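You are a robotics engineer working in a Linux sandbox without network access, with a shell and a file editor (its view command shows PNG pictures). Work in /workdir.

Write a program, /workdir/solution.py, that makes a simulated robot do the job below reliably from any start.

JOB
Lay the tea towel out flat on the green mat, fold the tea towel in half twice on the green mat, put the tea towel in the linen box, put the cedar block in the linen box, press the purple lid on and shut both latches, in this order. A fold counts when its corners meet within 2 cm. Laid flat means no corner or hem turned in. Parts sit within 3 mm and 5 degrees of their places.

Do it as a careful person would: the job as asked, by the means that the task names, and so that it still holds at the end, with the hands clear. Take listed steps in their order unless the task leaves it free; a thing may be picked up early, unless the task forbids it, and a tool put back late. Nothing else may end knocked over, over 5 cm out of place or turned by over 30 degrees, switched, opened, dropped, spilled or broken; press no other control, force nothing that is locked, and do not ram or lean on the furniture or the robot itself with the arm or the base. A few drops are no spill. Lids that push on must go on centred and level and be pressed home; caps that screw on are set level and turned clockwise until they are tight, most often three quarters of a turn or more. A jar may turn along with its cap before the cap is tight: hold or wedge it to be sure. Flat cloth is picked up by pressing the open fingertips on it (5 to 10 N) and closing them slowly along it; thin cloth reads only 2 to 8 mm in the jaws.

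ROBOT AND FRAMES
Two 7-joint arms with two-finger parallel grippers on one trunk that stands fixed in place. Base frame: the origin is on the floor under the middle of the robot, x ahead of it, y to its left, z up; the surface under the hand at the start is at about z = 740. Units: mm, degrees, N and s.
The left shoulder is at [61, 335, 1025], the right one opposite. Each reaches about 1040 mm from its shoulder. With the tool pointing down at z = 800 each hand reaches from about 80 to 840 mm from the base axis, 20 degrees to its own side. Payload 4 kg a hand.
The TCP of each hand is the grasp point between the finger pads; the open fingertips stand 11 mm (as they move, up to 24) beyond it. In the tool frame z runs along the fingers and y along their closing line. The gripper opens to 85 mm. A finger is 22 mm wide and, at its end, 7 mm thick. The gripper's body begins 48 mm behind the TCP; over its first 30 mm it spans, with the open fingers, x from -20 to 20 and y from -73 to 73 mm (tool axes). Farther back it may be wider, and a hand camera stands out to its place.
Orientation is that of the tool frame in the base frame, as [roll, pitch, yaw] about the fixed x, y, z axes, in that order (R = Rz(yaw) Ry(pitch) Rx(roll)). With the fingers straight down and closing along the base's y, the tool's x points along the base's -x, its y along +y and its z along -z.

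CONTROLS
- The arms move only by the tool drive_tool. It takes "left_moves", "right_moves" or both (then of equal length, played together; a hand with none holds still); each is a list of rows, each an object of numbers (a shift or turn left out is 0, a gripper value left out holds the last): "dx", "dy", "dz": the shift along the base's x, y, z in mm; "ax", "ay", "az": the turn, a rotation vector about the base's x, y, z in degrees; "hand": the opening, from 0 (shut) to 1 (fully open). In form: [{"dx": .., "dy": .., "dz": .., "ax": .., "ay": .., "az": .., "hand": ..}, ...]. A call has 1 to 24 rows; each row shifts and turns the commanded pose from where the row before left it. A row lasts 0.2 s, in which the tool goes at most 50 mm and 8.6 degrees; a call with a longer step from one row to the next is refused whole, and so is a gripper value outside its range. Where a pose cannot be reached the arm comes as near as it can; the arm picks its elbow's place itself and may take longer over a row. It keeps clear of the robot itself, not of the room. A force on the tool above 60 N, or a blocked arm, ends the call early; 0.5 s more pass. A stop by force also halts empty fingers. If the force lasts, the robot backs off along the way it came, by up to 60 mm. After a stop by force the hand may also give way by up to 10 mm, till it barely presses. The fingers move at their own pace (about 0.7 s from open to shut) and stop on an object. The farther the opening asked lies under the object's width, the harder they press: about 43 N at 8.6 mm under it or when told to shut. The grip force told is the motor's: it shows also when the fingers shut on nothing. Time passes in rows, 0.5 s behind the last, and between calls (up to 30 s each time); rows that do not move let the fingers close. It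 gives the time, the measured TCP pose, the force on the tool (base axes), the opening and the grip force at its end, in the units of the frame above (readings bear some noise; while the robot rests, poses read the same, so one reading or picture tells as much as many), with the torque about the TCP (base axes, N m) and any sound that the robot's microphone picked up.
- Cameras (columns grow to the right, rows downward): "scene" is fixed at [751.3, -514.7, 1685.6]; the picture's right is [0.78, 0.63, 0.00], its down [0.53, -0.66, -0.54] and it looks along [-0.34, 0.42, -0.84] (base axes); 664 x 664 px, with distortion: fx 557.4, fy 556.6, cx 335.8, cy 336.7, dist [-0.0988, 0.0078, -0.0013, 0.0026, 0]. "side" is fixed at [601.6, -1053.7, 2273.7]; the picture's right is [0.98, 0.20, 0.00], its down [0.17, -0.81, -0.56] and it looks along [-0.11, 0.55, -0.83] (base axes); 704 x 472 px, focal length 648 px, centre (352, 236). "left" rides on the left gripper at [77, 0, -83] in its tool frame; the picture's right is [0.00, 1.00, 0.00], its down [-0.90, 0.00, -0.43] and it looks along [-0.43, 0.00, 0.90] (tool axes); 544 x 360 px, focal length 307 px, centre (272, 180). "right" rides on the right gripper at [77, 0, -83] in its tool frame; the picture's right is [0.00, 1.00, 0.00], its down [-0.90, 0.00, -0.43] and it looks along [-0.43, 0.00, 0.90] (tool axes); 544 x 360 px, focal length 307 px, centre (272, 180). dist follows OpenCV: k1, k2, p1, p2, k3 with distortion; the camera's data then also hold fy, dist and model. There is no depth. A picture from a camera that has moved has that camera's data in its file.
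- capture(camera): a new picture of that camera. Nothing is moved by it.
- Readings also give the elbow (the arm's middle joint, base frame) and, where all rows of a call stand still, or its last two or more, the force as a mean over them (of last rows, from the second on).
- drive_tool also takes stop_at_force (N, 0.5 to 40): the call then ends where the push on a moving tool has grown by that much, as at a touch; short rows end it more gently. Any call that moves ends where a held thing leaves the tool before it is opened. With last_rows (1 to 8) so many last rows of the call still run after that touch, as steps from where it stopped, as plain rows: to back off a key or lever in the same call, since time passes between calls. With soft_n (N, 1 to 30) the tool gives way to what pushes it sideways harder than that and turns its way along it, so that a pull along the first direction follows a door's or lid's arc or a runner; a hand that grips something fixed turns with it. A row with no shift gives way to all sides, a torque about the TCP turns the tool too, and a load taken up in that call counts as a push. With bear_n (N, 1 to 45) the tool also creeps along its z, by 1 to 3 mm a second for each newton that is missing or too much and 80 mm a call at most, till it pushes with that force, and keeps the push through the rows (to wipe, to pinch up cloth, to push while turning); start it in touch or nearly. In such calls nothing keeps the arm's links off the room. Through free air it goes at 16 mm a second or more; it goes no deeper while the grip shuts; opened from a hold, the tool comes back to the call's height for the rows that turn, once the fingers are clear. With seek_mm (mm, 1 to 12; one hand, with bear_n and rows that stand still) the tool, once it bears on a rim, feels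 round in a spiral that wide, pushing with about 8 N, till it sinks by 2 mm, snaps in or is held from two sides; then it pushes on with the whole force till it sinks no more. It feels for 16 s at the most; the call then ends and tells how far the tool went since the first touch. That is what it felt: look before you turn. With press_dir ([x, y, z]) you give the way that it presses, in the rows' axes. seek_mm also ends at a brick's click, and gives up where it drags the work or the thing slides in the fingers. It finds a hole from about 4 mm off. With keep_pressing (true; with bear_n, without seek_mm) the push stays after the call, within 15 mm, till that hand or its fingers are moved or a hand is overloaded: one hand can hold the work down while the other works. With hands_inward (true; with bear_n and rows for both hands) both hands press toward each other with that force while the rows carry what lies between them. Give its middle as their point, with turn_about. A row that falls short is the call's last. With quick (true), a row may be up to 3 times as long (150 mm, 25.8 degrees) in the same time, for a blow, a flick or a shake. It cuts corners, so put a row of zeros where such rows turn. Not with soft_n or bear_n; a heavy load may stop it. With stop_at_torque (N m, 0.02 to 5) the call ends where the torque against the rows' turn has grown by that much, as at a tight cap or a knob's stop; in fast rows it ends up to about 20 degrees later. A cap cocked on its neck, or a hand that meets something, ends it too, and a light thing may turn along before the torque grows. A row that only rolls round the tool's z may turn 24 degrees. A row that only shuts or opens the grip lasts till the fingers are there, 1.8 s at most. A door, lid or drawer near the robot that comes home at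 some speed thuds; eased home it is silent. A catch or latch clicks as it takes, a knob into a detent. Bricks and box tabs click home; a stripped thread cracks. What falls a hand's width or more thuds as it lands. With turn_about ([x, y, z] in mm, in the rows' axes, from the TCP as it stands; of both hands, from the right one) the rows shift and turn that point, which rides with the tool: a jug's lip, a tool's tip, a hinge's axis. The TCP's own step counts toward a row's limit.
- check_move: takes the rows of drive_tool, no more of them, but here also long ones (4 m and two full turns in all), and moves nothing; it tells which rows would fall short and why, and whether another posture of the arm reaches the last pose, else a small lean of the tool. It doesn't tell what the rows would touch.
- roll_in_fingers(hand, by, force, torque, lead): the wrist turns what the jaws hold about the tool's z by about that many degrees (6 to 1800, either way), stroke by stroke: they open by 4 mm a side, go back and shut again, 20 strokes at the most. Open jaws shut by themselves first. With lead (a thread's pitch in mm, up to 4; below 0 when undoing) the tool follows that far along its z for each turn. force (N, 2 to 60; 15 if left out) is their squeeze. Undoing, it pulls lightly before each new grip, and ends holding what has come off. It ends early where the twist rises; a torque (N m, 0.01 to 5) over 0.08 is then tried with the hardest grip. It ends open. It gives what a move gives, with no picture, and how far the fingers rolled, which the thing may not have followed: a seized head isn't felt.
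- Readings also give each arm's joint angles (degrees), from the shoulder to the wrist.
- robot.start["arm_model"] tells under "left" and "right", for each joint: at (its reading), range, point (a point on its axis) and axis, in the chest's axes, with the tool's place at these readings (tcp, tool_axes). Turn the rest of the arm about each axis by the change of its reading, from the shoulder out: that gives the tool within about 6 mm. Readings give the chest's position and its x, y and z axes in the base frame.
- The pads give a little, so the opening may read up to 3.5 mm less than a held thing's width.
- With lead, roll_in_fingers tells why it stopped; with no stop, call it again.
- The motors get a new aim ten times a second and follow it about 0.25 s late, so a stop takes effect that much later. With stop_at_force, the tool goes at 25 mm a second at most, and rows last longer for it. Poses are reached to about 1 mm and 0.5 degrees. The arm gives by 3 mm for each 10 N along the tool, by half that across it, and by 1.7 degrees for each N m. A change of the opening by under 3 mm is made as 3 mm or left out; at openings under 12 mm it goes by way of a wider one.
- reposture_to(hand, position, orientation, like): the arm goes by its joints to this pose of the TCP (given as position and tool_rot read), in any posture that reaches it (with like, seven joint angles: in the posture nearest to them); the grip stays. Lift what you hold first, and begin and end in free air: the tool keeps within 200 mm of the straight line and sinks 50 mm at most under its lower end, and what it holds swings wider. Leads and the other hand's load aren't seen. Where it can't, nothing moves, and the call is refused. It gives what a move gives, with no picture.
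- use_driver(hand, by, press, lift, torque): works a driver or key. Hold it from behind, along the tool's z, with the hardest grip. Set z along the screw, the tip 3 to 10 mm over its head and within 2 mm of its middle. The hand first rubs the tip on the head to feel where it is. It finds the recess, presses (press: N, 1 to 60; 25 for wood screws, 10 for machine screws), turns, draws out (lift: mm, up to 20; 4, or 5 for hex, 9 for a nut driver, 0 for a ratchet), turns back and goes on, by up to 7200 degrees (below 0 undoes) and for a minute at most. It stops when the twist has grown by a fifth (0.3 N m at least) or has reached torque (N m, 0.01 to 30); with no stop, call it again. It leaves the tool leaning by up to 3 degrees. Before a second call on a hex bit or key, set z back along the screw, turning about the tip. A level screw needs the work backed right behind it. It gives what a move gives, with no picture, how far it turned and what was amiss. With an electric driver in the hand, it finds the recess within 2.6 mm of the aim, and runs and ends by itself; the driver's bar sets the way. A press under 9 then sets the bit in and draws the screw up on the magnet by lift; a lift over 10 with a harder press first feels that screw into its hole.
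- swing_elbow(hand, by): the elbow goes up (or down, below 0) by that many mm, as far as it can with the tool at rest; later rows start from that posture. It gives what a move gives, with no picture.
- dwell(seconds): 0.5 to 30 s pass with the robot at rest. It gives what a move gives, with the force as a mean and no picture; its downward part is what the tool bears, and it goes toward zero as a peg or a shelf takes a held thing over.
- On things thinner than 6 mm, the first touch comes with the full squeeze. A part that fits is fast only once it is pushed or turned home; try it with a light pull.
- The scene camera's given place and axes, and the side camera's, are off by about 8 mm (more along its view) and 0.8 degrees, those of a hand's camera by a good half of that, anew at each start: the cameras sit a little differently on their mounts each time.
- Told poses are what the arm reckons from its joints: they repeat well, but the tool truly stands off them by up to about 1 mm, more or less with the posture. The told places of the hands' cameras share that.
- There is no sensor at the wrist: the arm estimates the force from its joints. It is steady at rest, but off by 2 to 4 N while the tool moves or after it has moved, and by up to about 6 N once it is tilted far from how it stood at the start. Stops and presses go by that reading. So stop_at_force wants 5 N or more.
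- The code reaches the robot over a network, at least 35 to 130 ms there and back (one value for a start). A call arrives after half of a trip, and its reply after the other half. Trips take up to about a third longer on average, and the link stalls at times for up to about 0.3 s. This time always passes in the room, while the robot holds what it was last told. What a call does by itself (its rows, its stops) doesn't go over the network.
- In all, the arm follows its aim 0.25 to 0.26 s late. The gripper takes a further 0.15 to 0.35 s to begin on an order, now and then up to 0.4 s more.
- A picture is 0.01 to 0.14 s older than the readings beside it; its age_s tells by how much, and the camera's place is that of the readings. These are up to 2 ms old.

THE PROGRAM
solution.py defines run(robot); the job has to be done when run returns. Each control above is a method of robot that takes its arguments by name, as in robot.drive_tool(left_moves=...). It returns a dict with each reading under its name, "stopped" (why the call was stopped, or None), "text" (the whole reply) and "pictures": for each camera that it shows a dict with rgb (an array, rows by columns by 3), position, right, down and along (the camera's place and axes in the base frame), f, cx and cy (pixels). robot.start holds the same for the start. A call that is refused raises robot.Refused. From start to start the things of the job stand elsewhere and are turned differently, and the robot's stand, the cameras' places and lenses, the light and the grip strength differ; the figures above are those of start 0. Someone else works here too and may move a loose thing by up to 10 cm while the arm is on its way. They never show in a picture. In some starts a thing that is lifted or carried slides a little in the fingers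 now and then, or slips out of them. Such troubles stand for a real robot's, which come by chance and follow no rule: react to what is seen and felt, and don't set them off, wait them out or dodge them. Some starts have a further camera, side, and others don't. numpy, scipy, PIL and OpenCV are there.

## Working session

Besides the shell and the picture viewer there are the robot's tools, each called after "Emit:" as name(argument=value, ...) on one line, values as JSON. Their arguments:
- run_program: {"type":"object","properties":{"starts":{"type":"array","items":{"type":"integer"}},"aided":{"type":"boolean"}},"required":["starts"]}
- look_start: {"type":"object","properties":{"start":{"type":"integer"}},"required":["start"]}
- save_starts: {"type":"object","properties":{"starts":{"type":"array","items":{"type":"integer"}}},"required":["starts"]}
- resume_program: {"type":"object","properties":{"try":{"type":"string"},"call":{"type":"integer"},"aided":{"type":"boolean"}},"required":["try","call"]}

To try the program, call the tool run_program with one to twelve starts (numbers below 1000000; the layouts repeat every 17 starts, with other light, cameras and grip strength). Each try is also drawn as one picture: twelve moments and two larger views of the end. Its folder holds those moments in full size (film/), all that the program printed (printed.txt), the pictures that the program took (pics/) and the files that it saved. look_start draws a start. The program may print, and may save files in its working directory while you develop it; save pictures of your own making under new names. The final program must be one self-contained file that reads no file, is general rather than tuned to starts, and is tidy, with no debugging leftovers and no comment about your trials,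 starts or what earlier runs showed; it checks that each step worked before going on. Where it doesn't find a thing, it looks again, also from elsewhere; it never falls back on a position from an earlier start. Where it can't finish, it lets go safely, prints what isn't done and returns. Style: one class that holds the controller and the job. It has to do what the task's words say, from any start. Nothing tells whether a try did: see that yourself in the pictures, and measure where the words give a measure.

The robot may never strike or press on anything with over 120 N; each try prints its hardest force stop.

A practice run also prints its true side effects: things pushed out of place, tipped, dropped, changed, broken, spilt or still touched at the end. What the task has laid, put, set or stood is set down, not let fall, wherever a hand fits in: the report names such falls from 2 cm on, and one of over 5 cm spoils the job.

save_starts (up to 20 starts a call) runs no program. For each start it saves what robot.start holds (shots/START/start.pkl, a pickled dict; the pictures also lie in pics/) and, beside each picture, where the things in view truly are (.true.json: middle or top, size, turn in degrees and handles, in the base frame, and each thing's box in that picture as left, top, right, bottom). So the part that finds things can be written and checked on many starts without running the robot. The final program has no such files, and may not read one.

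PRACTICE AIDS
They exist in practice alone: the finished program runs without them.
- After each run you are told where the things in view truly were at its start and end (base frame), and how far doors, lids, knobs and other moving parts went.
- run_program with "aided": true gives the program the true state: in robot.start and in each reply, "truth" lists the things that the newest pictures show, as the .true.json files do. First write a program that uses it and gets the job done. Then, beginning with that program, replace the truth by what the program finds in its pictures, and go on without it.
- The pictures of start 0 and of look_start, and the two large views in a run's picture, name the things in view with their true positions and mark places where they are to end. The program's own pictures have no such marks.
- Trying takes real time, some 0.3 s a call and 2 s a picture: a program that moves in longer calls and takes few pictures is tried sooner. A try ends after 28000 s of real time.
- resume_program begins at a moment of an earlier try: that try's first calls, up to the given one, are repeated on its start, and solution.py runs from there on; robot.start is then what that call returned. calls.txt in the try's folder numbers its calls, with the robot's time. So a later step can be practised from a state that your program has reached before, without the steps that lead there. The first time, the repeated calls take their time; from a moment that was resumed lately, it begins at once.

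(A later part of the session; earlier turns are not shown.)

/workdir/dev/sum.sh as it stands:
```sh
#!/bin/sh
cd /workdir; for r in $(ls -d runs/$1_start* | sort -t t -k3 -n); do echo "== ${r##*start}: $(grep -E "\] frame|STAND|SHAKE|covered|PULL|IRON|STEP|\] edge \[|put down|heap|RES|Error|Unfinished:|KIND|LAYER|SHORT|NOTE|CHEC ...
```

Emit:
run_program(starts=[107,108,109,110,111,112,113,114,115,116,117,118], aided=true)

```text
start 107: the program ran to its end; ended at 616 s after 324 calls; force stops 0; side effects: none; picture: runs/071_start107/film.png
truly, at the start (base frame, mm): tea towel middle [771.0, -15.0, 762.0], its own corners [[732.0, 114.0, 742.0], [717.0, -35.0, 741.0], [834.0, -85.0, 741.0], [838.0, 52.0, 741.0]], 23% lying open; green mat top [490.0, 30.0, 743.0], turned -90.0 degrees; linen box top [525.0, -318.0, 744.0], turned 180.0 degrees; cedar block middle [746.0, 441.0, 749.0], turned -73.0 degrees; linen box lid middle [490.0, 388.0, 749.0], turned 180.0 degrees; pawn middle [495.0, 777.0, 760.0], turned -83.0 degrees; pawn middle [495.0, 833.0, 760.0], turned -97.0 degrees; die middle [552.0, 777.0, 751.0], turned -85.0 degrees; counter tub middle [552.0, 833.0, 757.0], turned -92.0 degrees; dice shaker middle [615.0, 777.0, 760.0], turned -87.0 degrees; counter tub middle [552.0, 889.0, 757.0], turned -93.0 degrees; linen box right latch middle [362.0, -318.0, 784.0], turned to 118.0 degrees (shut 0.0, open 120.0); card pack middle [612.0, 865.0, 761.0], turned -94.0 degrees; linen box middle [525.0, -318.0, 775.0], turned 180.0 degrees; die middle [552.0, 945.0, 751.0], turned -84.0 degrees; sand timer middle [612.0, 945.0, 761.0], turned -86.0 degrees
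truly, at the end (base frame, mm): tea towel middle [531.0, -300.0, 747.0], its own corners [[631.0, -242.0, 745.0], [630.0, -253.0, 744.0], [630.0, -253.0, 749.0], [630.0, -240.0, 746.0]], 27% lying open; green mat top [490.0, 30.0, 743.0], turned -90.0 degrees; linen box top [525.0, -315.0, 744.0], turned 179.0 degrees; cedar block middle [525.0, -315.0, 757.0], turned -55.0 degrees; linen box lid middle [525.0, -315.0, 807.0], turned 179.0 degrees; pawn middle [495.0, 777.0, 760.0], turned -83.0 degrees; die middle [552.0, 777.0, 751.0], turned -85.0 degrees; pawn middle [495.0, 833.0, 760.0], turned -97.0 degrees; linen box right latch middle [380.0, -313.0, 806.0], turned to -0.0 degrees (shut 0.0, open 120.0); dice shaker middle [615.0, 777.0, 760.0], turned -87.0 degrees; counter tub middle [552.0, 833.0, 757.0], turned -92.0 degrees; linen box middle [525.0, -315.0, 775.0], turned 179.0 degrees; counter tub middle [552.0, 889.0, 757.0], turned -93.0 degrees; card pack middle [612.0, 865.0, 761.0], turned -94.0 degrees; linen box left latch middle [671.0, -318.0, 806.0], turned to -0.0 degrees (shut 0.0, open 120.0); die middle [552.0, 945.0, 751.0], turned -84.0 degrees
truly, parts that move: linen box right latch turns from 0 (shut) to 120 (open) degrees: 118 at the start, -0 to 120 on the way, -0 at the end; linen box left latch turns from 0 (shut) to 120 (open) degrees: 118 at the start, -0 to 118.6 on the way, -0 at the end
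The job is done.

start 108: the program ran to its end; ended at 537 s after 282 calls; force stops 0; side effects: none; picture: runs/071_start108/film.png
truly, at the start (base frame, mm): tea towel middle [680.0, -46.0, 761.0], its own corners [[730.0, 59.0, 742.0], [624.0, -48.0, 741.0], [655.0, -152.0, 741.0], [780.0, -15.0, 741.0]], 22% lying open; green mat top [390.0, -20.0, 743.0], turned -90.0 degrees; linen box top [425.0, -368.0, 744.0], turned -180.0 degrees; cedar block middle [782.0, 122.0, 749.0], turned 177.0 degrees; linen box lid middle [390.0, 338.0, 749.0], turned -180.0 degrees; linen box left latch middle [589.0, -368.0, 784.0], turned to 118.0 degrees (shut 0.0, open 120.0); tennis ball middle [650.0, -253.0, 778.0], turned 85.0 degrees; linen box middle [425.0, -368.0, 775.0], turned -180.0 degrees; ball dish middle [650.0, -253.0, 755.0], turned -95.0 degrees; pawn middle [395.0, 727.0, 760.0], turned -83.0 degrees; linen box right latch middle [262.0, -368.0, 784.0], turned to 118.0 degrees (shut 0.0, open 120.0); die middle [452.0, 727.0, 751.0], turned -85.0 degrees; pawn middle [395.0, 783.0, 760.0], turned -97.0 degrees; dice shaker middle [515.0, 727.0, 760.0], turned -87.0 degrees; counter tub middle [452.0, 783.0, 757.0], turned -92.0 degrees; counter tub middle [452.0, 839.0, 757.0], turned -93.0 degrees
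truly, at the end (base frame, mm): tea towel middle [431.0, -359.0, 747.0], its own corners [[521.0, -294.0, 745.0], [524.0, -301.0, 744.0], [523.0, -300.0, 750.0], [524.0, -293.0, 749.0]], 26% lying open; green mat top [390.0, -20.0, 743.0], turned -90.0 degrees; linen box top [424.0, -367.0, 744.0], turned 179.0 degrees; cedar block middle [421.0, -365.0, 757.0], turned 117.0 degrees; linen box lid middle [424.0, -367.0, 807.0], turned 179.0 degrees; linen box middle [424.0, -367.0, 775.0], turned 179.0 degrees; linen box left latch middle [570.0, -368.0, 806.0], turned to -0.0 degrees (shut 0.0, open 120.0); linen box right latch middle [279.0, -366.0, 806.0], turned to -0.0 degrees (shut 0.0, open 120.0); yellow t-shirt middle [725.0, -634.0, 776.0], its own corners (two of the hem, then the upper outer ends) [[656.0, -636.0, 745.0], [713.0, -634.0, 745.0], [753.0, -731.0, 745.0], [665.0, -556.0, 750.0]], the middle of its top edge [832.0, -649.0, 746.0], 21% lying open; wooden insert middle [635.0, 795.0, 759.0], turned -91.0 degrees; wash basket middle [730.0, -645.0, 777.0], turned -90.0 degrees
truly, parts that move: linen box left latch turns from 0 (shut) to 120 (open) degrees: 118 at the start, -0 to 118.6 on the way, -0 at the end; linen box right latch turns from 0 (shut) to 120 (open) degrees: 118 at the start, -0 to 120 on the way, -0 at the end; games box right latch turns from 0 (shut) to 120 (open) degrees: 118 at the start, 118 to 118 on the way, 118 at the end
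The job is done.

start 109: the program ran to its end; ended at 882 s after 439 calls; force stops 0; side effects: none; picture: runs/071_start109/film.png
truly, at the start (base frame, mm): tea towel middle [682.0, -51.0, 761.0], its own corners [[666.0, 73.0, 742.0], [637.0, -74.0, 741.0], [721.0, -181.0, 741.0], [779.0, 17.0, 741.0]], 25% lying open; green mat top [390.0, -20.0, 743.0], turned -90.0 degrees; linen box top [425.0, -368.0, 744.0], turned 180.0 degrees; cedar block middle [571.0, 340.0, 749.0], turned -99.0 degrees; linen box lid middle [390.0, 338.0, 749.0], turned 180.0 degrees; linen box middle [425.0, -368.0, 775.0], turned 180.0 degrees; linen box right latch middle [262.0, -368.0, 784.0], turned to 118.0 degrees (shut 0.0, open 120.0); linen box left latch middle [588.0, -368.0, 784.0], turned to 118.0 degrees (shut 0.0, open 120.0); tennis ball middle [667.0, -263.0, 778.0], turned 104.0 degrees; ball dish middle [667.0, -263.0, 755.0], turned -76.0 degrees
truly, at the end (base frame, mm): tea towel middle [436.0, -13.0, 745.0], its own corners [[319.0, 189.0, 744.0], [304.0, -206.0, 751.0], [509.0, -203.0, 744.0], [523.0, 158.0, 746.0]], 84% lying open; green mat top [390.0, -20.0, 743.0], turned -90.0 degrees; linen box top [425.0, -368.0, 744.0], turned 180.0 degrees; cedar block middle [571.0, 340.0, 749.0], turned -99.0 degrees; linen box lid middle [390.0, 338.0, 749.0], turned 180.0 degrees; linen box middle [425.0, -368.0, 775.0], turned 180.0 degrees; linen box left latch middle [588.0, -368.0, 784.0], turned to 118.0 degrees (shut 0.0, open 120.0); linen box right latch middle [262.0, -368.0, 784.0], turned to 118.0 degrees (shut 0.0, open 120.0); yellow t-shirt middle [725.0, -634.0, 776.0], its own corners (two of the hem, then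 the upper outer ends) [[655.0, -636.0, 745.0], [713.0, -634.0, 745.0], [752.0, -731.0, 745.0], [664.0, -556.0, 750.0]], the middle of its top edge [831.0, -650.0, 746.0], 21% lying open; wash basket middle [730.0, -645.0, 777.0], turned -90.0 degrees
truly, parts that move: linen box right latch turns from 0 (shut) to 120 (open) degrees: 118 at the start, 118 to 118 on the way, 118 at the end; linen box left latch turns from 0 (shut) to 120 (open) degrees: 118 at the start, 118 to 118 on the way, 118 at the end

start 110: the program ran to its end; ended at 494 s after 263 calls; force stops 0; side effects: none; picture: runs/071_start110/film.png
truly, at the start (base frame, mm): tea towel middle [728.0, -6.0, 761.0], its own corners [[729.0, 115.0, 741.0], [679.0, -25.0, 741.0], [740.0, -135.0, 741.0], [809.0, 41.0, 741.0]], 24% lying open; green mat top [440.0, -20.0, 743.0], turned -90.0 degrees; linen box top [475.0, -368.0, 744.0], turned 180.0 degrees; cedar block middle [841.0, 236.0, 749.0], turned 114.0 degrees; linen box lid middle [440.0, 338.0, 749.0], turned 180.0 degrees; linen box right latch middle [312.0, -368.0, 784.0], turned to 118.0 degrees (shut 0.0, open 120.0); linen box middle [475.0, -368.0, 775.0], turned 180.0 degrees; pawn middle [445.0, 727.0, 760.0], turned -83.0 degrees; linen box left latch middle [638.0, -368.0, 784.0], turned to 118.0 degrees (shut 0.0, open 120.0); die middle [502.0, 727.0, 751.0], turned -85.0 degrees; pawn middle [445.0, 783.0, 760.0], turned -97.0 degrees
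truly, at the end (base frame, mm): tea towel middle [493.0, -354.0, 749.0], its own corners [[582.0, -294.0, 745.0], [580.0, -294.0, 744.0], [584.0, -293.0, 752.0], [579.0, -290.0, 747.0]], 25% lying open; green mat top [440.0, -20.0, 743.0], turned -90.0 degrees; linen box top [474.0, -367.0, 744.0], turned 179.0 degrees; cedar block middle [476.0, -366.0, 756.0], turned 27.0 degrees; linen box lid middle [474.0, -367.0, 807.0], turned 179.0 degrees; pawn middle [445.0, 727.0, 760.0], turned -83.0 degrees; die middle [502.0, 727.0, 751.0], turned -85.0 degrees; dice shaker middle [565.0, 727.0, 760.0], turned -87.0 degrees; pawn middle [445.0, 783.0, 760.0], turned -97.0 degrees; counter tub middle [502.0, 783.0, 757.0], turned -92.0 degrees; linen box right latch middle [329.0, -364.0, 806.0], turned to -0.0 degrees (shut 0.0, open 120.0); linen box middle [474.0, -367.0, 775.0], turned 179.0 degrees; card pack middle [562.0, 815.0, 761.0], turned -94.0 degrees; counter tub middle [502.0, 839.0, 757.0], turned -93.0 degrees; linen box left latch middle [620.0, -370.0, 806.0], turned to -0.0 degrees (shut 0.0, open 120.0); die middle [502.0, 895.0, 751.0], turned -84.0 degrees
truly, parts that move: linen box right latch turns from 0 (shut) to 120 (open) degrees: 118 at the start, -0 to 119.8 on the way, -0 at the end; linen box left latch turns from 0 (shut) to 120 (open) degrees: 118 at the start, -0 to 118.6 on the way, -0 at the end
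The job is done.

start 111: the program ran to its end; ended at 513 s after 273 calls; force stops 0; side effects: none; picture: runs/071_start111/film.png
truly, at the start (base frame, mm): tea towel middle [688.0, -49.0, 761.0], its own corners [[744.0, 52.0, 742.0], [634.0, -41.0, 741.0], [675.0, -171.0, 741.0], [787.0, -7.0, 741.0]], 25% lying open; green mat top [390.0, -20.0, 743.0], turned -90.0 degrees; linen box top [425.0, -368.0, 744.0], turned -180.0 degrees; cedar block middle [697.0, 321.0, 749.0], turned -44.0 degrees; linen box lid middle [390.0, 338.0, 749.0], turned -180.0 degrees; linen box middle [425.0, -368.0, 775.0], turned -180.0 degrees; linen box left latch middle [589.0, -368.0, 784.0], turned to 118.0 degrees (shut 0.0, open 120.0); tennis ball middle [664.0, -299.0, 778.0], turned 114.0 degrees; ball dish middle [664.0, -299.0, 755.0], turned -66.0 degrees; linen box right latch middle [262.0, -368.0, 784.0], turned to 118.0 degrees (shut 0.0, open 120.0)
truly, at the end (base frame, mm): tea towel middle [440.0, -367.0, 748.0], its own corners [[527.0, -303.0, 746.0], [527.0, -307.0, 744.0], [534.0, -308.0, 747.0], [534.0, -301.0, 745.0]], 27% lying open; green mat top [390.0, -20.0, 743.0], turned -90.0 degrees; linen box top [423.0, -366.0, 744.0], turned 178.0 degrees; cedar block middle [423.0, -366.0, 756.0], turned -65.0 degrees; linen box lid middle [423.0, -366.0, 807.0], turned 178.0 degrees; pawn middle [395.0, 727.0, 760.0], turned -83.0 degrees; die middle [452.0, 727.0, 751.0], turned -85.0 degrees; dice shaker middle [515.0, 727.0, 760.0], turned -87.0 degrees; counter tub middle [452.0, 783.0, 757.0], turned -92.0 degrees; pawn middle [395.0, 783.0, 760.0], turned -97.0 degrees; linen box middle [423.0, -366.0, 775.0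], turned 178.0 degrees; linen box left latch middle [568.0, -371.0, 806.0], turned to -0.0 degrees (shut 0.0, open 120.0); card pack middle [512.0, 815.0, 761.0], turned -94.0 degrees; counter tub middle [452.0, 839.0, 757.0], turned -93.0 degrees; linen box right latch middle [277.0, -361.0, 806.0], turned to -0.0 degrees (shut 0.0, open 120.0); yellow t-shirt middle [725.0, -634.0, 776.0], its own corners (two of the hem, then the upper outer ends) [[656.0, -636.0, 745.0], [713.0, -634.0, 745.0], [753.0, -731.0, 745.0], [665.0, -556.0, 750.0]], the middle of its top edge [832.0, -649.0, 746.0], 21% lying open
truly, parts that move: linen box left latch turns from 0 (shut) to 120 (open) degrees: 118 at the start, -0 to 118.6 on the way, -0 at the end; linen box right latch turns from 0 (shut) to 120 (open) degrees: 118 at the start, -0 to 119.4 on the way, -0 at the end
The job is done.

start 112: the program ran to its end; ended at 546 s after 274 calls; force stops 0; side effects: none; picture: runs/071_start112/film.png
truly, at the start (base frame, mm): tea towel middle [670.0, -5.0, 764.0], its own corners [[673.0, 114.0, 741.0], [617.0, -29.0, 741.0], [665.0, -136.0, 741.0], [753.0, 62.0, 741.0]], 24% lying open; green mat top [390.0, -20.0, 743.0], turned -90.0 degrees; linen box top [425.0, -368.0, 744.0], turned -180.0 degrees; cedar block middle [642.0, 279.0, 749.0], turned 56.0 degrees; linen box lid middle [390.0, 338.0, 749.0], turned -180.0 degrees; linen box middle [425.0, -368.0, 775.0], turned -180.0 degrees; linen box left latch middle [589.0, -368.0, 784.0], turned to 118.0 degrees (shut 0.0, open 120.0); tennis ball middle [672.0, -289.0, 778.0], turned 64.0 degrees; linen box right latch middle [262.0, -368.0, 784.0], turned to 118.0 degrees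 (shut 0.0, open 120.0); ball dish middle [672.0, -289.0, 755.0], turned -116.0 degrees
truly, at the end (base frame, mm): tea towel middle [433.0, -356.0, 747.0], its own corners [[527.0, -296.0, 746.0], [530.0, -305.0, 744.0], [528.0, -304.0, 750.0], [529.0, -296.0, 748.0]], 27% lying open; green mat top [390.0, -20.0, 743.0], turned -90.0 degrees; linen box top [427.0, -366.0, 744.0], turned 180.0 degrees; cedar block middle [427.0, -366.0, 757.0], turned -63.0 degrees; linen box lid middle [427.0, -366.0, 807.0], turned 180.0 degrees; pawn middle [395.0, 727.0, 760.0], turned -83.0 degrees; die middle [452.0, 727.0, 751.0], turned -85.0 degrees; dice shaker middle [515.0, 727.0, 760.0], turned -87.0 degrees; counter tub middle [452.0, 783.0, 757.0], turned -92.0 degrees; pawn middle [395.0, 783.0, 760.0], turned -97.0 degrees; linen box middle [427.0, -366.0, 775.0], turned 180.0 degrees; card pack middle [512.0, 815.0, 761.0], turned -94.0 degrees; linen box left latch middle [572.0, -367.0, 806.0], turned to -0.0 degrees (shut 0.0, open 120.0); linen box right latch middle [281.0, -366.0, 806.0], turned to -0.0 degrees (shut 0.0, open 120.0); counter tub middle [452.0, 839.0, 757.0], turned -93.0 degrees; yellow t-shirt middle [725.0, -634.0, 776.0], its own corners (two of the hem, then the upper outer ends) [[656.0, -636.0, 745.0], [713.0, -634.0, 745.0], [753.0, -731.0, 745.0], [665.0, -556.0, 750.0]], the middle of its top edge [832.0, -649.0, 746.0], 21% lying open
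truly, parts that move: linen box left latch turns from 0 (shut) to 120 (open) degrees: 118 at the start, -0 to 118.6 on the way, -0 at the end; linen box right latch turns from 0 (shut) to 120 (open) degrees: 118 at the start, -0 to 119.7 on the way, -0 at the end
The job is done.

start 113: the program ran to its end; ended at 795 s after 405 calls; force stops 0; side effects: none; picture: runs/071_start113/film.png
truly, at the start (base frame, mm): tea towel middle [798.0, 42.0, 761.0], its own corners [[824.0, 157.0, 742.0], [753.0, 31.0, 741.0], [829.0, -72.0, 741.0], [903.0, 104.0, 741.0]], 22% lying open; green mat top [490.0, 30.0, 743.0], turned -90.0 degrees; linen box top [525.0, -318.0, 744.0], turned -180.0 degrees; cedar block middle [710.0, 304.0, 749.0], turned -112.0 degrees; linen box lid middle [490.0, 388.0, 749.0], turned -180.0 degrees; linen box middle [525.0, -318.0, 775.0], turned -180.0 degrees; linen box right latch middle [362.0, -318.0, 784.0], turned to 118.0 degrees (shut 0.0, open 120.0); linen box left latch middle [689.0, -318.0, 784.0], turned to 118.0 degrees (shut 0.0, open 120.0); tennis ball middle [760.0, -161.0, 778.0], turned 82.0 degrees; ball dish middle [760.0, -161.0, 755.0], turned -98.0 degrees
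truly, at the end (base frame, mm): tea towel middle [484.0, 40.0, 744.0], its own corners [[616.0, -155.0, 756.0], [611.0, 232.0, 755.0], [350.0, 239.0, 749.0], [347.0, -156.0, 750.0]], 100% lying open; green mat top [490.0, 30.0, 743.0], turned -90.0 degrees; linen box top [525.0, -318.0, 744.0], turned -180.0 degrees; cedar block middle [710.0, 304.0, 749.0], turned -112.0 degrees; linen box lid middle [490.0, 388.0, 749.0], turned -180.0 degrees; tennis ball middle [760.0, -161.0, 778.0], turned 82.0 degrees; ball dish middle [760.0, -161.0, 755.0], turned -98.0 degrees; linen box left latch middle [689.0, -318.0, 784.0], turned to 118.0 degrees (shut 0.0, open 120.0); linen box middle [525.0, -318.0, 775.0], turned -180.0 degrees; linen box right latch middle [362.0, -318.0, 784.0], turned to 118.0 degrees (shut 0.0, open 120.0)
truly, parts that move: linen box right latch turns from 0 (shut) to 120 (open) degrees: 118 at the start, 118 to 118 on the way, 118 at the end; linen box left latch turns from 0 (shut) to 120 (open) degrees: 118 at the start, 118 to 118 on the way, 118 at the end

start 114: the program ran to its end; ended at 646 s after 343 calls; force stops 0; side effects: none; picture: runs/071_start114/film.png
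truly, at the start (base frame, mm): tea towel middle [658.0, 52.0, 763.0], its own corners [[638.0, 179.0, 742.0], [605.0, 30.0, 741.0], [683.0, -66.0, 741.0], [743.0, 110.0, 741.0]], 24% lying open; green mat top [390.0, 30.0, 743.0], turned -90.0 degrees; linen box top [425.0, -318.0, 744.0], turned -180.0 degrees; cedar block middle [586.0, 323.0, 749.0], turned -42.0 degrees; linen box lid middle [390.0, 388.0, 749.0], turned -180.0 degrees; tennis ball middle [676.0, -207.0, 778.0], turned 59.0 degrees; linen box left latch middle [589.0, -318.0, 784.0], turned to 118.0 degrees (shut 0.0, open 120.0); linen box middle [425.0, -318.0, 775.0], turned -180.0 degrees; ball dish middle [676.0, -207.0, 755.0], turned -121.0 degrees; linen box right latch middle [262.0, -318.0, 784.0], turned to 118.0 degrees (shut 0.0, open 120.0)
truly, at the end (base frame, mm): tea towel middle [424.0, -321.0, 748.0], its own corners [[523.0, -278.0, 744.0], [506.0, -302.0, 753.0], [522.0, -273.0, 756.0], [523.0, -256.0, 750.0]], 27% lying open; green mat top [390.0, 30.0, 743.0], turned -90.0 degrees; linen box top [427.0, -321.0, 744.0], turned 178.0 degrees; cedar block middle [429.0, -322.0, 757.0], turned -62.0 degrees; linen box lid middle [427.0, -321.0, 807.0], turned 178.0 degrees; pawn middle [395.0, 777.0, 760.0], turned -83.0 degrees; die middle [452.0, 777.0, 751.0], turned -85.0 degrees; dice shaker middle [515.0, 777.0, 760.0], turned -87.0 degrees; counter tub middle [452.0, 833.0, 757.0], turned -92.0 degrees; pawn middle [395.0, 833.0, 760.0], turned -97.0 degrees; linen box middle [427.0, -321.0, 775.0], turned 178.0 degrees; linen box left latch middle [572.0, -326.0, 806.0], turned to -0.0 degrees (shut 0.0, open 120.0); card pack middle [512.0, 865.0, 761.0],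 turned -94.0 degrees; yellow t-shirt middle [725.0, -584.0, 776.0], its own corners (two of the hem, then the upper outer ends) [[656.0, -586.0, 745.0], [713.0, -584.0, 745.0], [753.0, -681.0, 745.0], [664.0, -506.0, 750.0]], the middle of its top edge [832.0, -599.0, 746.0], 21% lying open; linen box right latch middle [281.0, -316.0, 806.0], turned to -0.0 degrees (shut 0.0, open 120.0); counter tub middle [452.0, 889.0, 757.0], turned -93.0 degrees
truly, parts that move: linen box left latch turns from 0 (shut) to 120 (open) degrees: 118 at the start, -0 to 118.6 on the way, -0 at the end; linen box right latch turns from 0 (shut) to 120 (open) degrees: 118 at the start, -0 to 119.6 on the way, -0 at the end
The job is done.

start 115: the program ran to its end; ended at 793 s after 389 calls; force stops 0; side effects: none; picture: runs/071_start115/film.png
truly, at the start (base frame, mm): tea towel middle [646.0, -45.0, 760.0], its own corners [[657.0, 72.0, 742.0], [591.0, -55.0, 741.0], [674.0, -171.0, 741.0], [701.0, 29.0, 741.0]], 25% lying open; green mat top [390.0, -20.0, 743.0], turned -90.0 degrees; linen box top [425.0, -368.0, 744.0], turned -180.0 degrees; cedar block middle [726.0, 128.0, 749.0], turned -56.0 degrees; linen box lid middle [390.0, 338.0, 749.0], turned -180.0 degrees; linen box middle [425.0, -368.0, 775.0], turned -180.0 degrees; linen box left latch middle [589.0, -368.0, 784.0], turned to 118.0 degrees (shut 0.0, open 120.0); pawn middle [395.0, 727.0, 760.0], turned -83.0 degrees; die middle [452.0, 727.0, 751.0], turned -85.0 degrees; dice shaker middle [515.0, 727.0, 760.0], turned -87.0 degrees; counter tub middle [452.0, 783.0, 757.0], turned -92.0 degrees; pawn middle [395.0, 783.0, 760.0], turned -97.0 degrees; linen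 box right latch middle [262.0, -368.0, 784.0], turned to 118.0 degrees (shut 0.0, open 120.0); card pack middle [512.0, 815.0, 761.0], turned -94.0 degrees; counter tub middle [452.0, 839.0, 757.0], turned -93.0 degrees; tennis ball middle [693.0, -222.0, 778.0], turned 79.0 degrees
truly, at the end (base frame, mm): tea towel middle [397.0, -26.0, 746.0], its own corners [[514.0, 130.0, 744.0], [539.0, -189.0, 744.0], [268.0, -226.0, 749.0], [269.0, 164.0, 755.0]], 92% lying open; green mat top [390.0, -20.0, 743.0], turned -90.0 degrees; linen box top [425.0, -368.0, 744.0], turned -180.0 degrees; cedar block middle [726.0, 128.0, 749.0], turned -56.0 degrees; linen box lid middle [390.0, 338.0, 749.0], turned -180.0 degrees; linen box middle [425.0, -368.0, 775.0], turned -180.0 degrees; linen box left latch middle [589.0, -368.0, 784.0], turned to 118.0 degrees (shut 0.0, open 120.0); linen box right latch middle [262.0, -368.0, 784.0], turned to 118.0 degrees (shut 0.0, open 120.0); yellow t-shirt middle [725.0, -634.0, 776.0], its own corners (two of the hem, then the upper outer ends) [[656.0, -636.0, 745.0], [713.0, -634.0, 745.0], [753.0, -731.0, 745.0], [665.0, -556.0, 750.0]], the middle of its top edge [832.0, -649.0, 746.0], 21% lying open; wash basket middle [730.0, -645.0, 777.0], turned -90.0 degrees
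truly, parts that move: linen box left latch turns from 0 (shut) to 120 (open) degrees: 118 at the start, 118 to 118 on the way, 118 at the end; linen box right latch turns from 0 (shut) to 120 (open) degrees: 118 at the start, 118 to 118 on the way, 118 at the end

start 116: the program ran to its end; ended at 518 s after 262 calls; force stops 0; side effects: none; picture: runs/071_start116/film.png
truly, at the start (base frame, mm): tea towel middle [794.0, -31.0, 763.0], its own corners [[759.0, 87.0, 741.0], [748.0, -57.0, 742.0], [829.0, -145.0, 741.0], [855.0, 42.0, 741.0]], 21% lying open; green mat top [490.0, -20.0, 743.0], turned -90.0 degrees; linen box top [525.0, -368.0, 744.0], turned -180.0 degrees; cedar block middle [682.0, 319.0, 749.0], turned 175.0 degrees; linen box lid middle [490.0, 338.0, 749.0], turned -180.0 degrees; linen box middle [525.0, -368.0, 775.0], turned -180.0 degrees; linen box right latch middle [362.0, -368.0, 784.0], turned to 118.0 degrees (shut 0.0, open 120.0); linen box left latch middle [689.0, -368.0, 784.0], turned to 118.0 degrees (shut 0.0, open 120.0); tennis ball middle [780.0, -284.0, 778.0], turned 79.0 degrees; ball dish middle [780.0, -284.0, 755.0], turned -101.0 degrees
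truly, at the end (base frame, mm): tea towel middle [541.0, -363.0, 748.0], its own corners [[630.0, -299.0, 745.0], [638.0, -307.0, 744.0], [630.0, -303.0, 750.0], [632.0, -295.0, 747.0]], 26% lying open; green mat top [490.0, -20.0, 743.0], turned -90.0 degrees; linen box top [524.0, -367.0, 744.0], turned 179.0 degrees; cedar block middle [526.0, -368.0, 757.0], turned 125.0 degrees; linen box lid middle [524.0, -367.0, 807.0], turned 180.0 degrees; pawn middle [495.0, 727.0, 760.0], turned -83.0 degrees; die middle [552.0, 727.0, 751.0], turned -85.0 degrees; linen box right latch middle [379.0, -366.0, 806.0], turned to -0.0 degrees (shut 0.0, open 120.0); pawn middle [495.0, 783.0, 760.0], turned -97.0 degrees; counter tub middle [552.0, 783.0, 757.0], turned -92.0 degrees; dice shaker middle [615.0, 727.0, 760.0], turned -87.0 degrees; linen box middle [524.0, -367.0, 775.0], turned 179.0 degrees; counter tub middle [552.0, 839.0, 757.0], turned -93.0 degrees; card pack middle [612.0, 815.0, 761.0], turned -94.0 degrees; linen box left latch middle [669.0, -369.0, 806.0], turned to -0.0 degrees (shut 0.0, open 120.0); die middle [552.0, 895.0, 751.0], turned -84.0 degrees
truly, parts that move: linen box right latch turns from 0 (shut) to 120 (open) degrees: 118 at the start, -0 to 120 on the way, -0 at the end; linen box left latch turns from 0 (shut) to 120 (open) degrees: 118 at the start, -0 to 118.7 on the way, -0 at the end
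The job is done.

start 117: the program ran to its end; ended at 812 s after 419 calls; force stops 0; side effects: none; picture: runs/071_start117/film.png
truly, at the start (base frame, mm): tea towel middle [728.0, -29.0, 763.0], its own corners [[778.0, 82.0, 741.0], [676.0, -26.0, 741.0], [721.0, -145.0, 741.0], [842.0, -6.0, 741.0]], 25% lying open; green mat top [390.0, -20.0, 743.0], turned -90.0 degrees; linen box top [425.0, -368.0, 744.0], turned -180.0 degrees; cedar block middle [693.0, 212.0, 749.0], turned -49.0 degrees; linen box lid middle [390.0, 338.0, 749.0], turned -180.0 degrees; linen box middle [425.0, -368.0, 775.0], turned -180.0 degrees; linen box left latch middle [589.0, -368.0, 784.0], turned to 118.0 degrees (shut 0.0, open 120.0); linen box right latch middle [262.0, -368.0, 784.0], turned to 118.0 degrees (shut 0.0, open 120.0); tennis ball middle [685.0, -281.0, 778.0], turned 82.0 degrees; ball dish middle [685.0, -281.0, 755.0], turned -98.0 degrees
truly, at the end (base frame, mm): tea towel middle [309.0, -35.0, 750.0], its own corners [[251.0, 58.0, 744.0], [257.0, 60.0, 744.0], [221.0, 49.0, 741.0], [247.0, 57.0, 748.0]], 27% lying open; green mat top [390.0, -20.0, 743.0], turned -90.0 degrees; linen box top [425.0, -368.0, 744.0], turned -180.0 degrees; cedar block middle [693.0, 212.0, 749.0], turned -49.0 degrees; linen box lid middle [390.0, 338.0, 749.0], turned -180.0 degrees; linen box middle [425.0, -368.0, 775.0], turned -180.0 degrees; linen box left latch middle [589.0, -368.0, 784.0], turned to 118.0 degrees (shut 0.0, open 120.0); linen box right latch middle [262.0, -368.0, 784.0], turned to 118.0 degrees (shut 0.0, open 120.0); yellow t-shirt middle [725.0, -634.0, 776.0], its own corners (two of the hem, then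 the upper outer ends) [[656.0, -636.0, 745.0], [713.0, -634.0, 745.0], [753.0, -731.0, 745.0], [665.0, -556.0, 750.0]], the middle of its top edge [832.0, -649.0, 746.0], 21% lying open; wash basket middle [730.0, -645.0, 777.0], turned -90.0 degrees
truly, parts that move: linen box left latch turns from 0 (shut) to 120 (open) degrees: 118 at the start, 118 to 118 on the way, 118 at the end; linen box right latch turns from 0 (shut) to 120 (open) degrees: 118 at the start, 118 to 118 on the way, 118 at the end

start 118: the program ran to its end; ended at 499 s after 262 calls; force stops 0; side effects: none; picture: runs/071_start118/film.png
truly, at the start (base frame, mm): tea towel middle [701.0, 41.0, 760.0], its own corners [[709.0, 160.0, 741.0], [646.0, 36.0, 741.0], [686.0, -75.0, 741.0], [786.0, 116.0, 741.0]], 26% lying open; green mat top [440.0, 30.0, 743.0], turned -90.0 degrees; linen box top [475.0, -318.0, 744.0], turned 180.0 degrees; cedar block middle [792.0, 166.0, 749.0], turned -175.0 degrees; linen box lid middle [440.0, 388.0, 749.0], turned 180.0 degrees; linen box middle [475.0, -318.0, 775.0], turned 180.0 degrees; linen box right latch middle [312.0, -318.0, 784.0], turned to 118.0 degrees (shut 0.0, open 120.0); linen box left latch middle [638.0, -318.0, 784.0], turned to 118.0 degrees (shut 0.0, open 120.0); tennis ball middle [690.0, -233.0, 778.0], turned 100.0 degrees; ball dish middle [690.0, -233.0, 755.0], turned -80.0 degrees
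truly, at the end (base frame, mm): tea towel middle [481.0, -303.0, 748.0], its own corners [[573.0, -245.0, 745.0], [575.0, -247.0, 744.0], [578.0, -255.0, 750.0], [579.0, -247.0, 749.0]], 26% lying open; green mat top [440.0, 30.0, 743.0], turned -90.0 degrees; linen box top [475.0, -317.0, 744.0], turned 179.0 degrees; cedar block middle [472.0, -316.0, 756.0], turned 122.0 degrees; linen box lid middle [475.0, -317.0, 807.0], turned 179.0 degrees; pawn middle [445.0, 777.0, 760.0], turned -83.0 degrees; die middle [502.0, 777.0, 751.0], turned -85.0 degrees; dice shaker middle [565.0, 777.0, 760.0], turned -87.0 degrees; pawn middle [445.0, 833.0, 760.0], turned -97.0 degrees; counter tub middle [502.0, 833.0, 757.0], turned -92.0 degrees; linen box right latch middle [329.0, -314.0, 806.0], turned to -0.0 degrees (shut 0.0, open 120.0); linen box middle [475.0, -317.0, 775.0], turned 179.0 degrees; card pack middle [562.0, 865.0, 761.0], turned -94.0 degrees; counter tub middle [502.0, 889.0, 757.0], turned -93.0 degrees; linen box left latch middle [620.0, -319.0, 806.0], turned to -0.0 degrees (shut 0.0, open 120.0); yellow t-shirt middle [775.0, -584.0, 776.0], its own corners (two of the hem, then the upper outer ends) [[705.0, -586.0, 745.0], [763.0, -584.0, 745.0], [802.0, -681.0, 745.0], [714.0, -506.0, 750.0]], the middle of its top edge [881.0, -600.0, 746.0], 21% lying open
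truly, parts that move: linen box right latch turns from 0 (shut) to 120 (open) degrees: 118 at the start, -0 to 119.5 on the way, -0 at the end; linen box left latch turns from 0 (shut) to 120 (open) degrees: 118 at the start, -0 to 118.6 on the way, -0 at the end
The job is done.
```

```bash
cd /workdir && python3 dev/t_par.py 071 | cut -c1-420; python3 dev/t_dang.py 071; for s in 107 109 113 114 115 117; do echo "== $s $(grep -E 'STEP|CHECK|RES|LAYER|SHORT|NOTE|SHAKE|put down' runs/071_start$s/log.txt | sed -E 's/\[([0-9]+)s [0-9]+r\]/\1/; s/\.[0-9]//g; s/, /,/g' | cut -c1-60 | tr '\n' '|' | cut -c1-1100)"; done
```

```text
071 107 U T G(0,12,1,0 z0,13) i G(2,13,2,1 z0,13) T B(5,1,2,1 z8,14) i B(2,2,1,1 z8,14) T G(0,0,2,1 z15,15) G(1,1,2,2 z15,15) sr5 sl3 FLAT 1:10 2:19
071 108 U T G(1,1,4,0 z11,16) sr3 sl4 FLAT 1:8 2:16
071 109 U T G(0,6,4,4 z19,17) i G(0,1,2,4 z15,17) sr2 sl11 T B(4,2,4,3 z9,7) T G(2,8,0,2 z18,16) i G(1,3,1,1 z17,16) G(2,3,2,4 z17,14) sr6 sl9 FLAT 1:24 2:56 U T B(0,7,3,6 z0,14) i B(1,2,3,6 z0,14) i B(0,6,3,2 z0,14) T G(3,5,2,2 z18,14) i G(2,3,2,1 z13,14) T B(6,0,0,2 z5,9) i B(5,0,0,2 z5,9) T G(4,5,0,4 z18,18) T B(4,0,2,4 z7,16) sr4 sl2 FLAT 1:20 U
071 110 U T G(0,3,1,1 z0,4) sr2 sl4 FLAT 1:3 2:14
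071 111 U T G(0,3,0,1 z0,11) G(1,3,0,0 z0,8) sr4 sl6 FLAT 1:5 2:13
071 112 U T G(2,0,2,1 z0,2) G(2,1,2,1 z0,2) sr0 sl2 FLAT 1:5 2:13
071 113 U T T B(1,2,0,0 z7,10) T G(0,1,1,1 z14,2) sr4 sl7 FLAT 1:20 2:28 U U T G(1,1,3,6 z12,0) i G(1,1,2,2 z12,0) T B(1,3,1,0 z0,0) T G(1,2,1,6 z12,0) i G(1,1,1,6 z12,0) T B(3,5,1,0 z0,10) i B(3,2,1,0 z0,10) T G(0,2,0,0 z11,13) G(0,2,0,1 z11,12) sr8
071 114 U T G(4,0,2,1 z0,0) G(0,0,3,1 z0,0) T B(1,2,0,0 z8,16) T T B(1,2,4,1 z14,18) T G(1,2,2,2 z14,0) sr4 sl4 FLAT 1:28 2:35
071 115 U T G(0,3,2,14 z0,0) i G(1,4,1,2 z0,0) sr1 sl4 FLAT 1:6 2:24 U T G(0,3,2,10 z0,9) T B(1,0,7,1 z4,0) i B(1,0,14,1 z4,0) T G(0,4,2,5 z0,7) i G(0,3,2,2 z0,7) sr2 sl5 FLAT 1:6 2:37 U
071 116 U T G(4,2,0,1 z0,8) G(0,1,1,2 z0,7) sr3 sl2 FLAT 1:6 2:17
071 117 U T G(0,7,4,2 z9,0) i G(0,4,5,3 z0,0) i G(0,4,4,3 z0,0) T miss B(4,2,1,2 z10,10) T G(6,8,2,4 z16,0) i G(4,2,1,3 z16,0) T B(0,2,2,2 z10,17) T G(5,2,2,2 z3,0) i G(4,2,2,2 z3,0) sr2 sl3 FLAT 1:9 2:16 miss U T G(3,0,3,2 z15,2) G(3,2,5,0 z14,0) i G(2,2,2,1 z14,0) sr2 sl8 FLAT 1:14 2:37
071 118 U T G(1,2,0,0 z0,15) sr6 sl3 FLAT 1:4 2:23
071 107 F cov0 bump1 n81 20+ | T cov0 bump2 n84 13+
071 108 F cov0 bump1 n84 16+ | T cov0 bump2 n87 10+
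071 109 F cov0 bump0 n84 57+
071 110 F cov0 bump0 n81 14+ | T cov0 bump1 n82 8+
071 111 F cov0 bump4 n81 13+ | T cov0 bump5 n85 9+
071 112 F cov0 bump4 n84 13+ | T cov0 bump4 n85 10+
071 113 F cov0 bump0 n82 28+
071 114 F cov0 bump1 n86 36+ | T cov0 bump7 n87 48+
071 115 F cov0 bump5 n82 25+ | F cov0 bump5 n83 38+
071 116 F cov0 bump1 n82 17+ | T cov0 bump2 n87 15+
071 117 F cov0 bump5 n82 17+ | T cov0 bump23 n85 24+ | F cov0 bump6 n83 38+
071 118 F cov0 bump1 n81 23+ | T cov0 bump1 n84 13+
== 107 34 STEP done find the mat a|301 STEP FLAT|341 STEP F1 True|344 RES1 [4,10]|344 CHECK [285,203] 98|374 STEP F2 True|378 RES2 [4,16,9,19,19]|378 CHECK [203,147] 96|419 STEP IN True|425 CHECK stripes 3351 3351 [142,41]|425 RES3 [9,12,3,6,12]|425 STEP done lay the tea to|458 STEP done put the cedar |540 SHORT right [526,-316,916,-180,0,0] err [-1,0,-15,-0,-0,|540 STEP done press the lid |602 SHORT left [565,-262,908,264,13,-14] err [-9,4,-30,0,-1,|612 STEP done shut both latc|616 RES5 [11,13,2,5,13]|
== 109 24 STEP done find the mat a|296 STEP FLAT|327 STEP F1 True|329 RES1 [7,24]|329 CHECK [287,204] 97|358 STEP F2 True|362 RES2 [5,35,19,56,56]|362 CHECK [210,161] 81|362 SHAKE [296,-35]|385 put down ['left']|736 STEP FLAT|775 STEP F1 True|779 RES1 [20,16]|779 CHECK [296,203] 96|
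== 113 16 STEP done find the mat a|243 STEP FLAT|281 STEP F1 True|285 RES1 [6,20]|285 CHECK [287,203] 97|314 STEP F2 True|318 RES2 [13,20,25,16,28]|318 CHECK [207,131] 95|318 SHAKE [397,-29]|343 put down ['left']|
== 114 19 STEP done find the mat a|334 STEP FLAT|365 STEP F1 True|369 RES1 [28,7]|369 CHECK [283,201] 98|396 STEP F2 True|400 RES2 [29,10,20,26,35]|400 CHECK [206,145] 97|445 STEP IN True|453 CHECK stripes 2960 2960 [141,39]|453 RES3 [30,18,23,32,48]|453 STEP done lay the tea to|486 STEP done put the cedar |574 SHORT right [425,-318,916,-180,0,0] err [-1,0,-13,-0,0,-|574 STEP done press the lid |632 SHORT left [462,-269,907,258,4,-6] err [-4,4,-21,0,-1,0]|641 STEP done shut both latc|646 RES5 [30,18,22,33,49]|
== 115 34 STEP done find the mat a|223 STEP FLAT|256 STEP F1 True|259 RES1 [6,6]|259 CHECK [286,202] 97|286 STEP F2 True|291 RES2 [3,22,2,24,24]|291 CHECK [208,147] 92|291 SHAKE [311,-34]|325 put down ['left']|594 STEP FLAT|627 STEP F1 True|630 RES1 [4,6]|630 CHECK [285,202] 98|657 STEP F2 True|662 RES2 [3,37,6,37,37]|662 CHECK [206,153] 88|662 SHAKE [305,-35]|686 put down ['left']|
== 117 22 STEP done find the mat a|234 NOTE stopped in row 3 (right hand): the held thing left |236 LAYER LEFT [2,0]|395 STEP FLAT|428 STEP F1 True|431 RES1 [1,9]|431 CHECK [286,204] 98|460 STEP F2 True|464 RES2 [2,16,9,11,16]|464 CHECK [209,146] 95|490 LAYER LEFT [6,7]|494 STEP IN False|494 put down []|501 RES0 [21,13,23,12,24]|501 SHAKE [319,-43]|533 put down ['left']|737 STEP FLAT|777 STEP F1 True|780 RES1 [6,14]|780 CHECK [287,204] 97|808 STEP F2 True|812 RES2 [6,28,5,37,37]|812 CHECK [210,149] 89|
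```

```bash
cd /workdir && cat dev/t_f2.py; python3 dev/t_f2.py 069 070 071 | cut -c1-260; cat dev/t_caps.py
```

```text
import sys,glob,re,ast,numpy as np
for run in sys.argv[1:]:
  for d in sorted(glob.glob(f'runs/{run}_start*'),key=lambda d:int(d.split('start')[1])):
    L=open(d+'/log.txt').read().split('\n'); i=0
    for k,l in enumerate(L):
        if 'STEP F2 True' in l:
            a=max(j for j in range(k) if 'CHECK [28' in L[j] or 'CHECK [27' in L[j])
            cap=lambda l: np.array(ast.literal_eval(re.search(r'\[\[.*\]\]',l).group(0)))
            c0=cap([l for l in L[:a] if 'look_at_mat' in l][-1]); sp=[l for l in L[a:k] if 'sprung' in l]; c2=cap([l for l in L[k:] if 'look_at_mat' in l][0])
            sw=[l for l in L[a:k] if 'swept' in l]; w=re.findall(r'w=([\d.]+) g=(\d+)',sw[-1]); cov=[l.split()[-1] for l in L[a:k] if 'covered' in l]
            far=np.argsort(-c0[:,0])[:2]; near=np.argsort(c0[:,0])[:2]; far=far[np.argsort(c0[far,2])]
            ref=c2[near].mean(0)
            f=lambda c:' '.join('(%3d,%3d,%2d)'%(*(c[i,:2]-ref[:2]),c[i,2]-744) for i in far)
            print(d.split('/')[1][:3],d.split('start')[1].rjust(3),'far',far,'before',' '.join('(%3d,%2d)'%(c0[i,0]-c0[near,0].mean(),c0[i,2]-744) for i in far),'sprung',f(cap(sp[-1])) if sp else '','end',f(c2),'w',*[a for a,b in w],'cov',*cov,'=>',int(np.linalg.norm(c2[:,None]-c2,axis=2).max()))
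069  83 far [2 3] before (277, 0) (273, 9) sprung ( 23, -3,24) ( -4, -2, 6) end (  0, -1,17) ( -6,  0, 5) w 3.2 10.4 cov 3 0 => 17
069  84 far [0 1] before (278, 2) (266,18) sprung (  8, -5,19) ( -6, -4, 2) end (-11, -7,13) ( -7, -4, 2) w 3.0 8.0 cov 0 0 => 19
069  85 far [1 0] before (274, 4) (276, 6) sprung ( 12, -6,13) ( -9,  1,11) end (  3,  1, 6) (-11,  2, 5) w 5.9 5.1 cov 0 0 => 15
069  86 far [2 3] before (277, 6) (270,15) sprung (  2, -7,20) (-10, -3, 2) end (-12, -9,13) (-10, -3, 3) w 3.2 4.0 cov 0 0 => 20
069  87 far [2 3] before (278, 4) (275, 5) sprung ( 19, -5,23) ( 13,-16,17) end ( -6, -2,15) ( -6, -3,14) w 3.5 7.5 cov 0 2 => 16
069  88 far [2 3] before (276, 2) (267, 3) sprung (  9, -3,22) ( -1,  0,16) end (  2, -2,13) ( -4,  0,13) w 6.8 7.2 cov 0 0 => 13
069  89 far [2 3] before (278, 0) (274, 1) sprung ( 13, -6,23) (  4, -2,21) end (-11, -4,15) ( -8,  2, 9) w 9.0 8.6 cov 0 0 => 20
069  91 far [2 3] before (279, 0) (270,12) sprung ( 10,  3,15) (  0,  3, 3) end (  4,  8,11) ( -1,  5, 3) w 4.5 8.0 cov 0 0 => 14
069  92 far [2 3] before (278, 6) (259,20) sprung (  6, -7,22) ( -3,  0, 2) end (-14, -9,16) ( -6,  0, 2) w 3.2 3.2 cov 0 0 => 23
069  93 far [2 3] before (277, 6) (273, 6) sprung (  6, -4,15) ( -2, -4,16) end ( -4, -3,11) ( -5, -3, 9) w 11.5 7.0 cov 0 0 => 12
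069  94 far [2 3] before (276, 0) (274, 1) sprung ( 23, -4,25) (  2, -7,18) end (  4, -4,17) ( -1, -5,14) w 8.4 8.8 cov 0 0 => 16
070  95 far [2 3] before (277, 4) (270,15) sprung ( 65, -2,12) ( -1,  0, 7) end (-25,  0,10) (-17,  9, 2) w 3.1 12.9 cov 118 0 => 27
070  96 far [2 3] before (278, 0) (269, 7) sprung (100,-23, 7) ( 58, -4,23) end ( 66,-22, 7) (  0,-24,25) w 12.4 7.1 cov 0 0 => 71
070  97 far [2 3] before (275, 0) (271, 5) sprung ( 21, -6,22) ( -6, -9, 7) end (  8, -5,16) ( -7, -8, 6) w 3.2 6.8 cov 0 8 => 19
070  98 far [2 3] before (277, 0) (271, 2) sprung ( 18,-18,27) (  4,-17,28) end (-14, -7,14) (-13, -4, 8) w 4.4 3.5 cov 167 0 228 0 102 0 => 31
070  99 far [1 0] before (272, 2) (275, 5) sprung ( 13, -1,17) (  7,  0,19) end (-15, -1, 7) (-27, -2, 3) w 3.3 4.0 cov 1945 226 2 0 => 31
070 100 far [1 0] before (272, 7) (274,15) sprung ( 15, -7,11) ( -3,  7, 1) end ( -6,  0, 2) ( -6, 13, 0) w 6.8 2.4 cov 0 0 => 17
070 102 far [2 3] before (279, 0) (271, 9) sprung ( 15,-11,24) ( -4,-10, 7) end ( -5, -9,10) ( -5, -9, 5) w 4.0 6.8 cov 0 0 => 14
070 103 far [2 3] before (276, 3) (269,13) sprung ( 15, -6,21) ( -1,  0,10) end (  1, -2,15) ( -3,  2, 6) w 3.5 2.9 cov 0 11 => 15
070 105 far [2 3] before (277, 0) (270, 5) sprung ( 41,  0,11) ( -1, -2, 7) end (  5,  1,12) ( -8,  2, 4) w 4.0 6.5 cov 0 0 => 16
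070 105 far [2 3] before (277, 0) (268,17) sprung ( 34, -7,25) ( -3, -5, 8) end (  1, -3,13) ( -4, -5, 6) w 3.1 8.1 cov 0 0 => 11
070 106 far [2 3] before (278, 5) (275, 5) sprung ( 34,  2,15) (  9, -2,17) end ( 20,  2,10) (  5, -2,14) w 6.0 8.8 cov 0 57 => 23
071 107 far [2 3] before (277, 0) (271, 7) sprung ( 22, -5,26) ( -6, -5,10) end (  5, -3,19) ( -7, -5, 8) w 3.2 8.0 cov 1 35 => 19
071 108 far [2 3] before (277, 0) (273, 7) sprung ( 11, -3,20) (  0,  1, 7) end (  2, -2,16) (  0,  1, 8) w 11.2 8.0 cov 1 25 => 16
071 109 far [2 3] before (278, 0) (265,20) sprung ( 48,-11, 7) ( -3, -1, 2) end (-52,-14, 7) (-21,  2, 0) w 3.6 2.9 cov 0 28 => 56
071 110 far [2 3] before (276, 4) (274, 5) sprung ( 11, -3,17) (  8,-15,21) end (  2, -3,10) ( -3, -7,11) w 9.0 6.2 cov 0 25 => 14
071 111 far [2 3] before (277, 0) (273, 1) sprung (  9, -1,18) (  3, -2,18) end ( -3,  0,12) ( -4,  0,11) w 5.2 6.5 cov 5 34 => 13
071 112 far [2 3] before (277, 5) (273, 6) sprung ( 46, -3,12) ( 10, -3,26) end (  6, -2,11) (  0,  0,13) w 5.3 6.5 cov 5 23 => 13
071 113 far [2 3] before (278, 0) (267,17) sprung ( 61,-10, 7) ( 50, -3,29) end ( 18, -9, 8) (  6, -1,22) w 2.7 3.3 cov 0 18 => 28
071 114 far [2 3] before (268, 3) (265, 5) sprung (  7,  0,10) (-13,  1, 6) end (-15,  0, 4) (-25,  1, 2) w 2.8 8.5 cov 1 32 => 35
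071 115 far [2 3] before (279, 0) (273, 1) sprung ( 15, -3,15) (  2,  0,14) end (-21, -4, 8) (  0,  2, 3) w 11.2 7.6 cov 5 29 => 24
071 115 far [2 3] before (278, 4) (272, 5) sprung ( 13, -8,16) (  8, -5,23) end (-34,-11, 3) (  0,  2, 7) w 8.8 8.0 cov 5 29 => 37
071 116 far [2 3] before (277, 0) (276, 0) sprung (  8,-10,18) (  3, -4,19) end (  4, -8,15) ( -2, -3,14) w 7.6 3.6 cov 1 20 => 17
071 117 far [2 3] before (277, 5) (269, 6) sprung ( 48,  5, 5) ( -1, -6,12) end (  8,  7, 4) ( -5, -2,10) w 3.3 8.5 cov 5 28 => 16
071 117 far [2 3] before (278, 7) (267,16) sprung ( 10, -3, 7) ( -5, -2, 5) end (-33,-10,-3) ( -7, -2, 4) w 3.3 8.9 cov 7 25 => 37
071 118 far [2 3] before (278, 0) (274, 2) sprung ( 20, -1,23) (  0,  0,13) end ( 12,  0,20) ( -1,  1,11) w 5.5 5.9 cov 1 16 => 23
import sys,re; sys.path.insert(0,'/workdir/dev')
from off import *
# t_caps.py RUN size ncols start:cap ... : look_at_mat from above, other pictures raw
run=sys.argv[1]; size=int(sys.argv[2]); n=int(sys.argv[3]); ims=[]
for a in sys.argv[4:]:
  s,caps=a.split(':'); s=int(s); r=glob.glob(f'runs/{run}_start{s}')[0]; j=job(s)
  for i in map(int,caps.split(',')):
    c=pickle.load(open(f'{r}/c{i:03d}.pkl','rb')); p=dev(j,c); T=tr(c,'tea towel'); H=size*3//4
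    if c['tag']=='look_at_mat':
        mid=np.array(j.mat[:2]); half=170
        xy=j.grid(mid,(half,half*4/3),half*2/H); im=draw(j,p,None,745,None,xy).copy()
        for k,q in enumerate(T['own_corners'] if T else []):
            u=((np.array(q[:2])-xy[0,0])/(half*2/H))[::-1].astype(int); cv2.circle(im,tuple(map(int,u)),2,(255,0,0),-1); cv2.putText(im,str(k),(int(u[0])+3,int(u[1])),0,.35,(255,255,0),1)
    elif c['cam'] in ('scene','side'):
        u,v=project(c,[np.add(T['centre'],[0,0,10]) if T else [j.mat[0],j.mat[1],800]])[0].astype(int); b=np.pad(c['rgb'],((200,200),(200,200),(0,0))); im=b[v+200-105:v+200+105,u+200-140:u+200+140]
    else: im=c['rgb'][:,32:512]
    im=cv2.resize(im,(size,H),interpolation=cv2.INTER_AREA if im.shape[1]>size else cv2.INTER_CUBIC)
    im=np.clip(im*(200/max(1,np.percentile(im,92))),0,255).astype(np.uint8); cv2.putText(im,f"{s}:{i} {c['tag']}",(3,14),0,.45,(255,255,0),1); ims.append(im)
ims+=[ims[0]*0]*(-len(ims)%n)
save('v/a.png',sheet(ims,n))
```

```bash
cd /workdir && for s in 115 117 109 113 118 114 110 111; do echo $s $(grep -nE "cap .*(sprung|look_at_mat)|STEP F2" runs/071_start$s/log.txt | grep -B1 -A1 "STEP F2" | grep cap | awk '{print $4}' | tr '\n' ','); done
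```

```text
115 33,34,67,68,
117 53,54,86,87,
109 44,45,
113 40,41,
118 31,32,
114 49,50,
110 32,33,
111 33,34,
```

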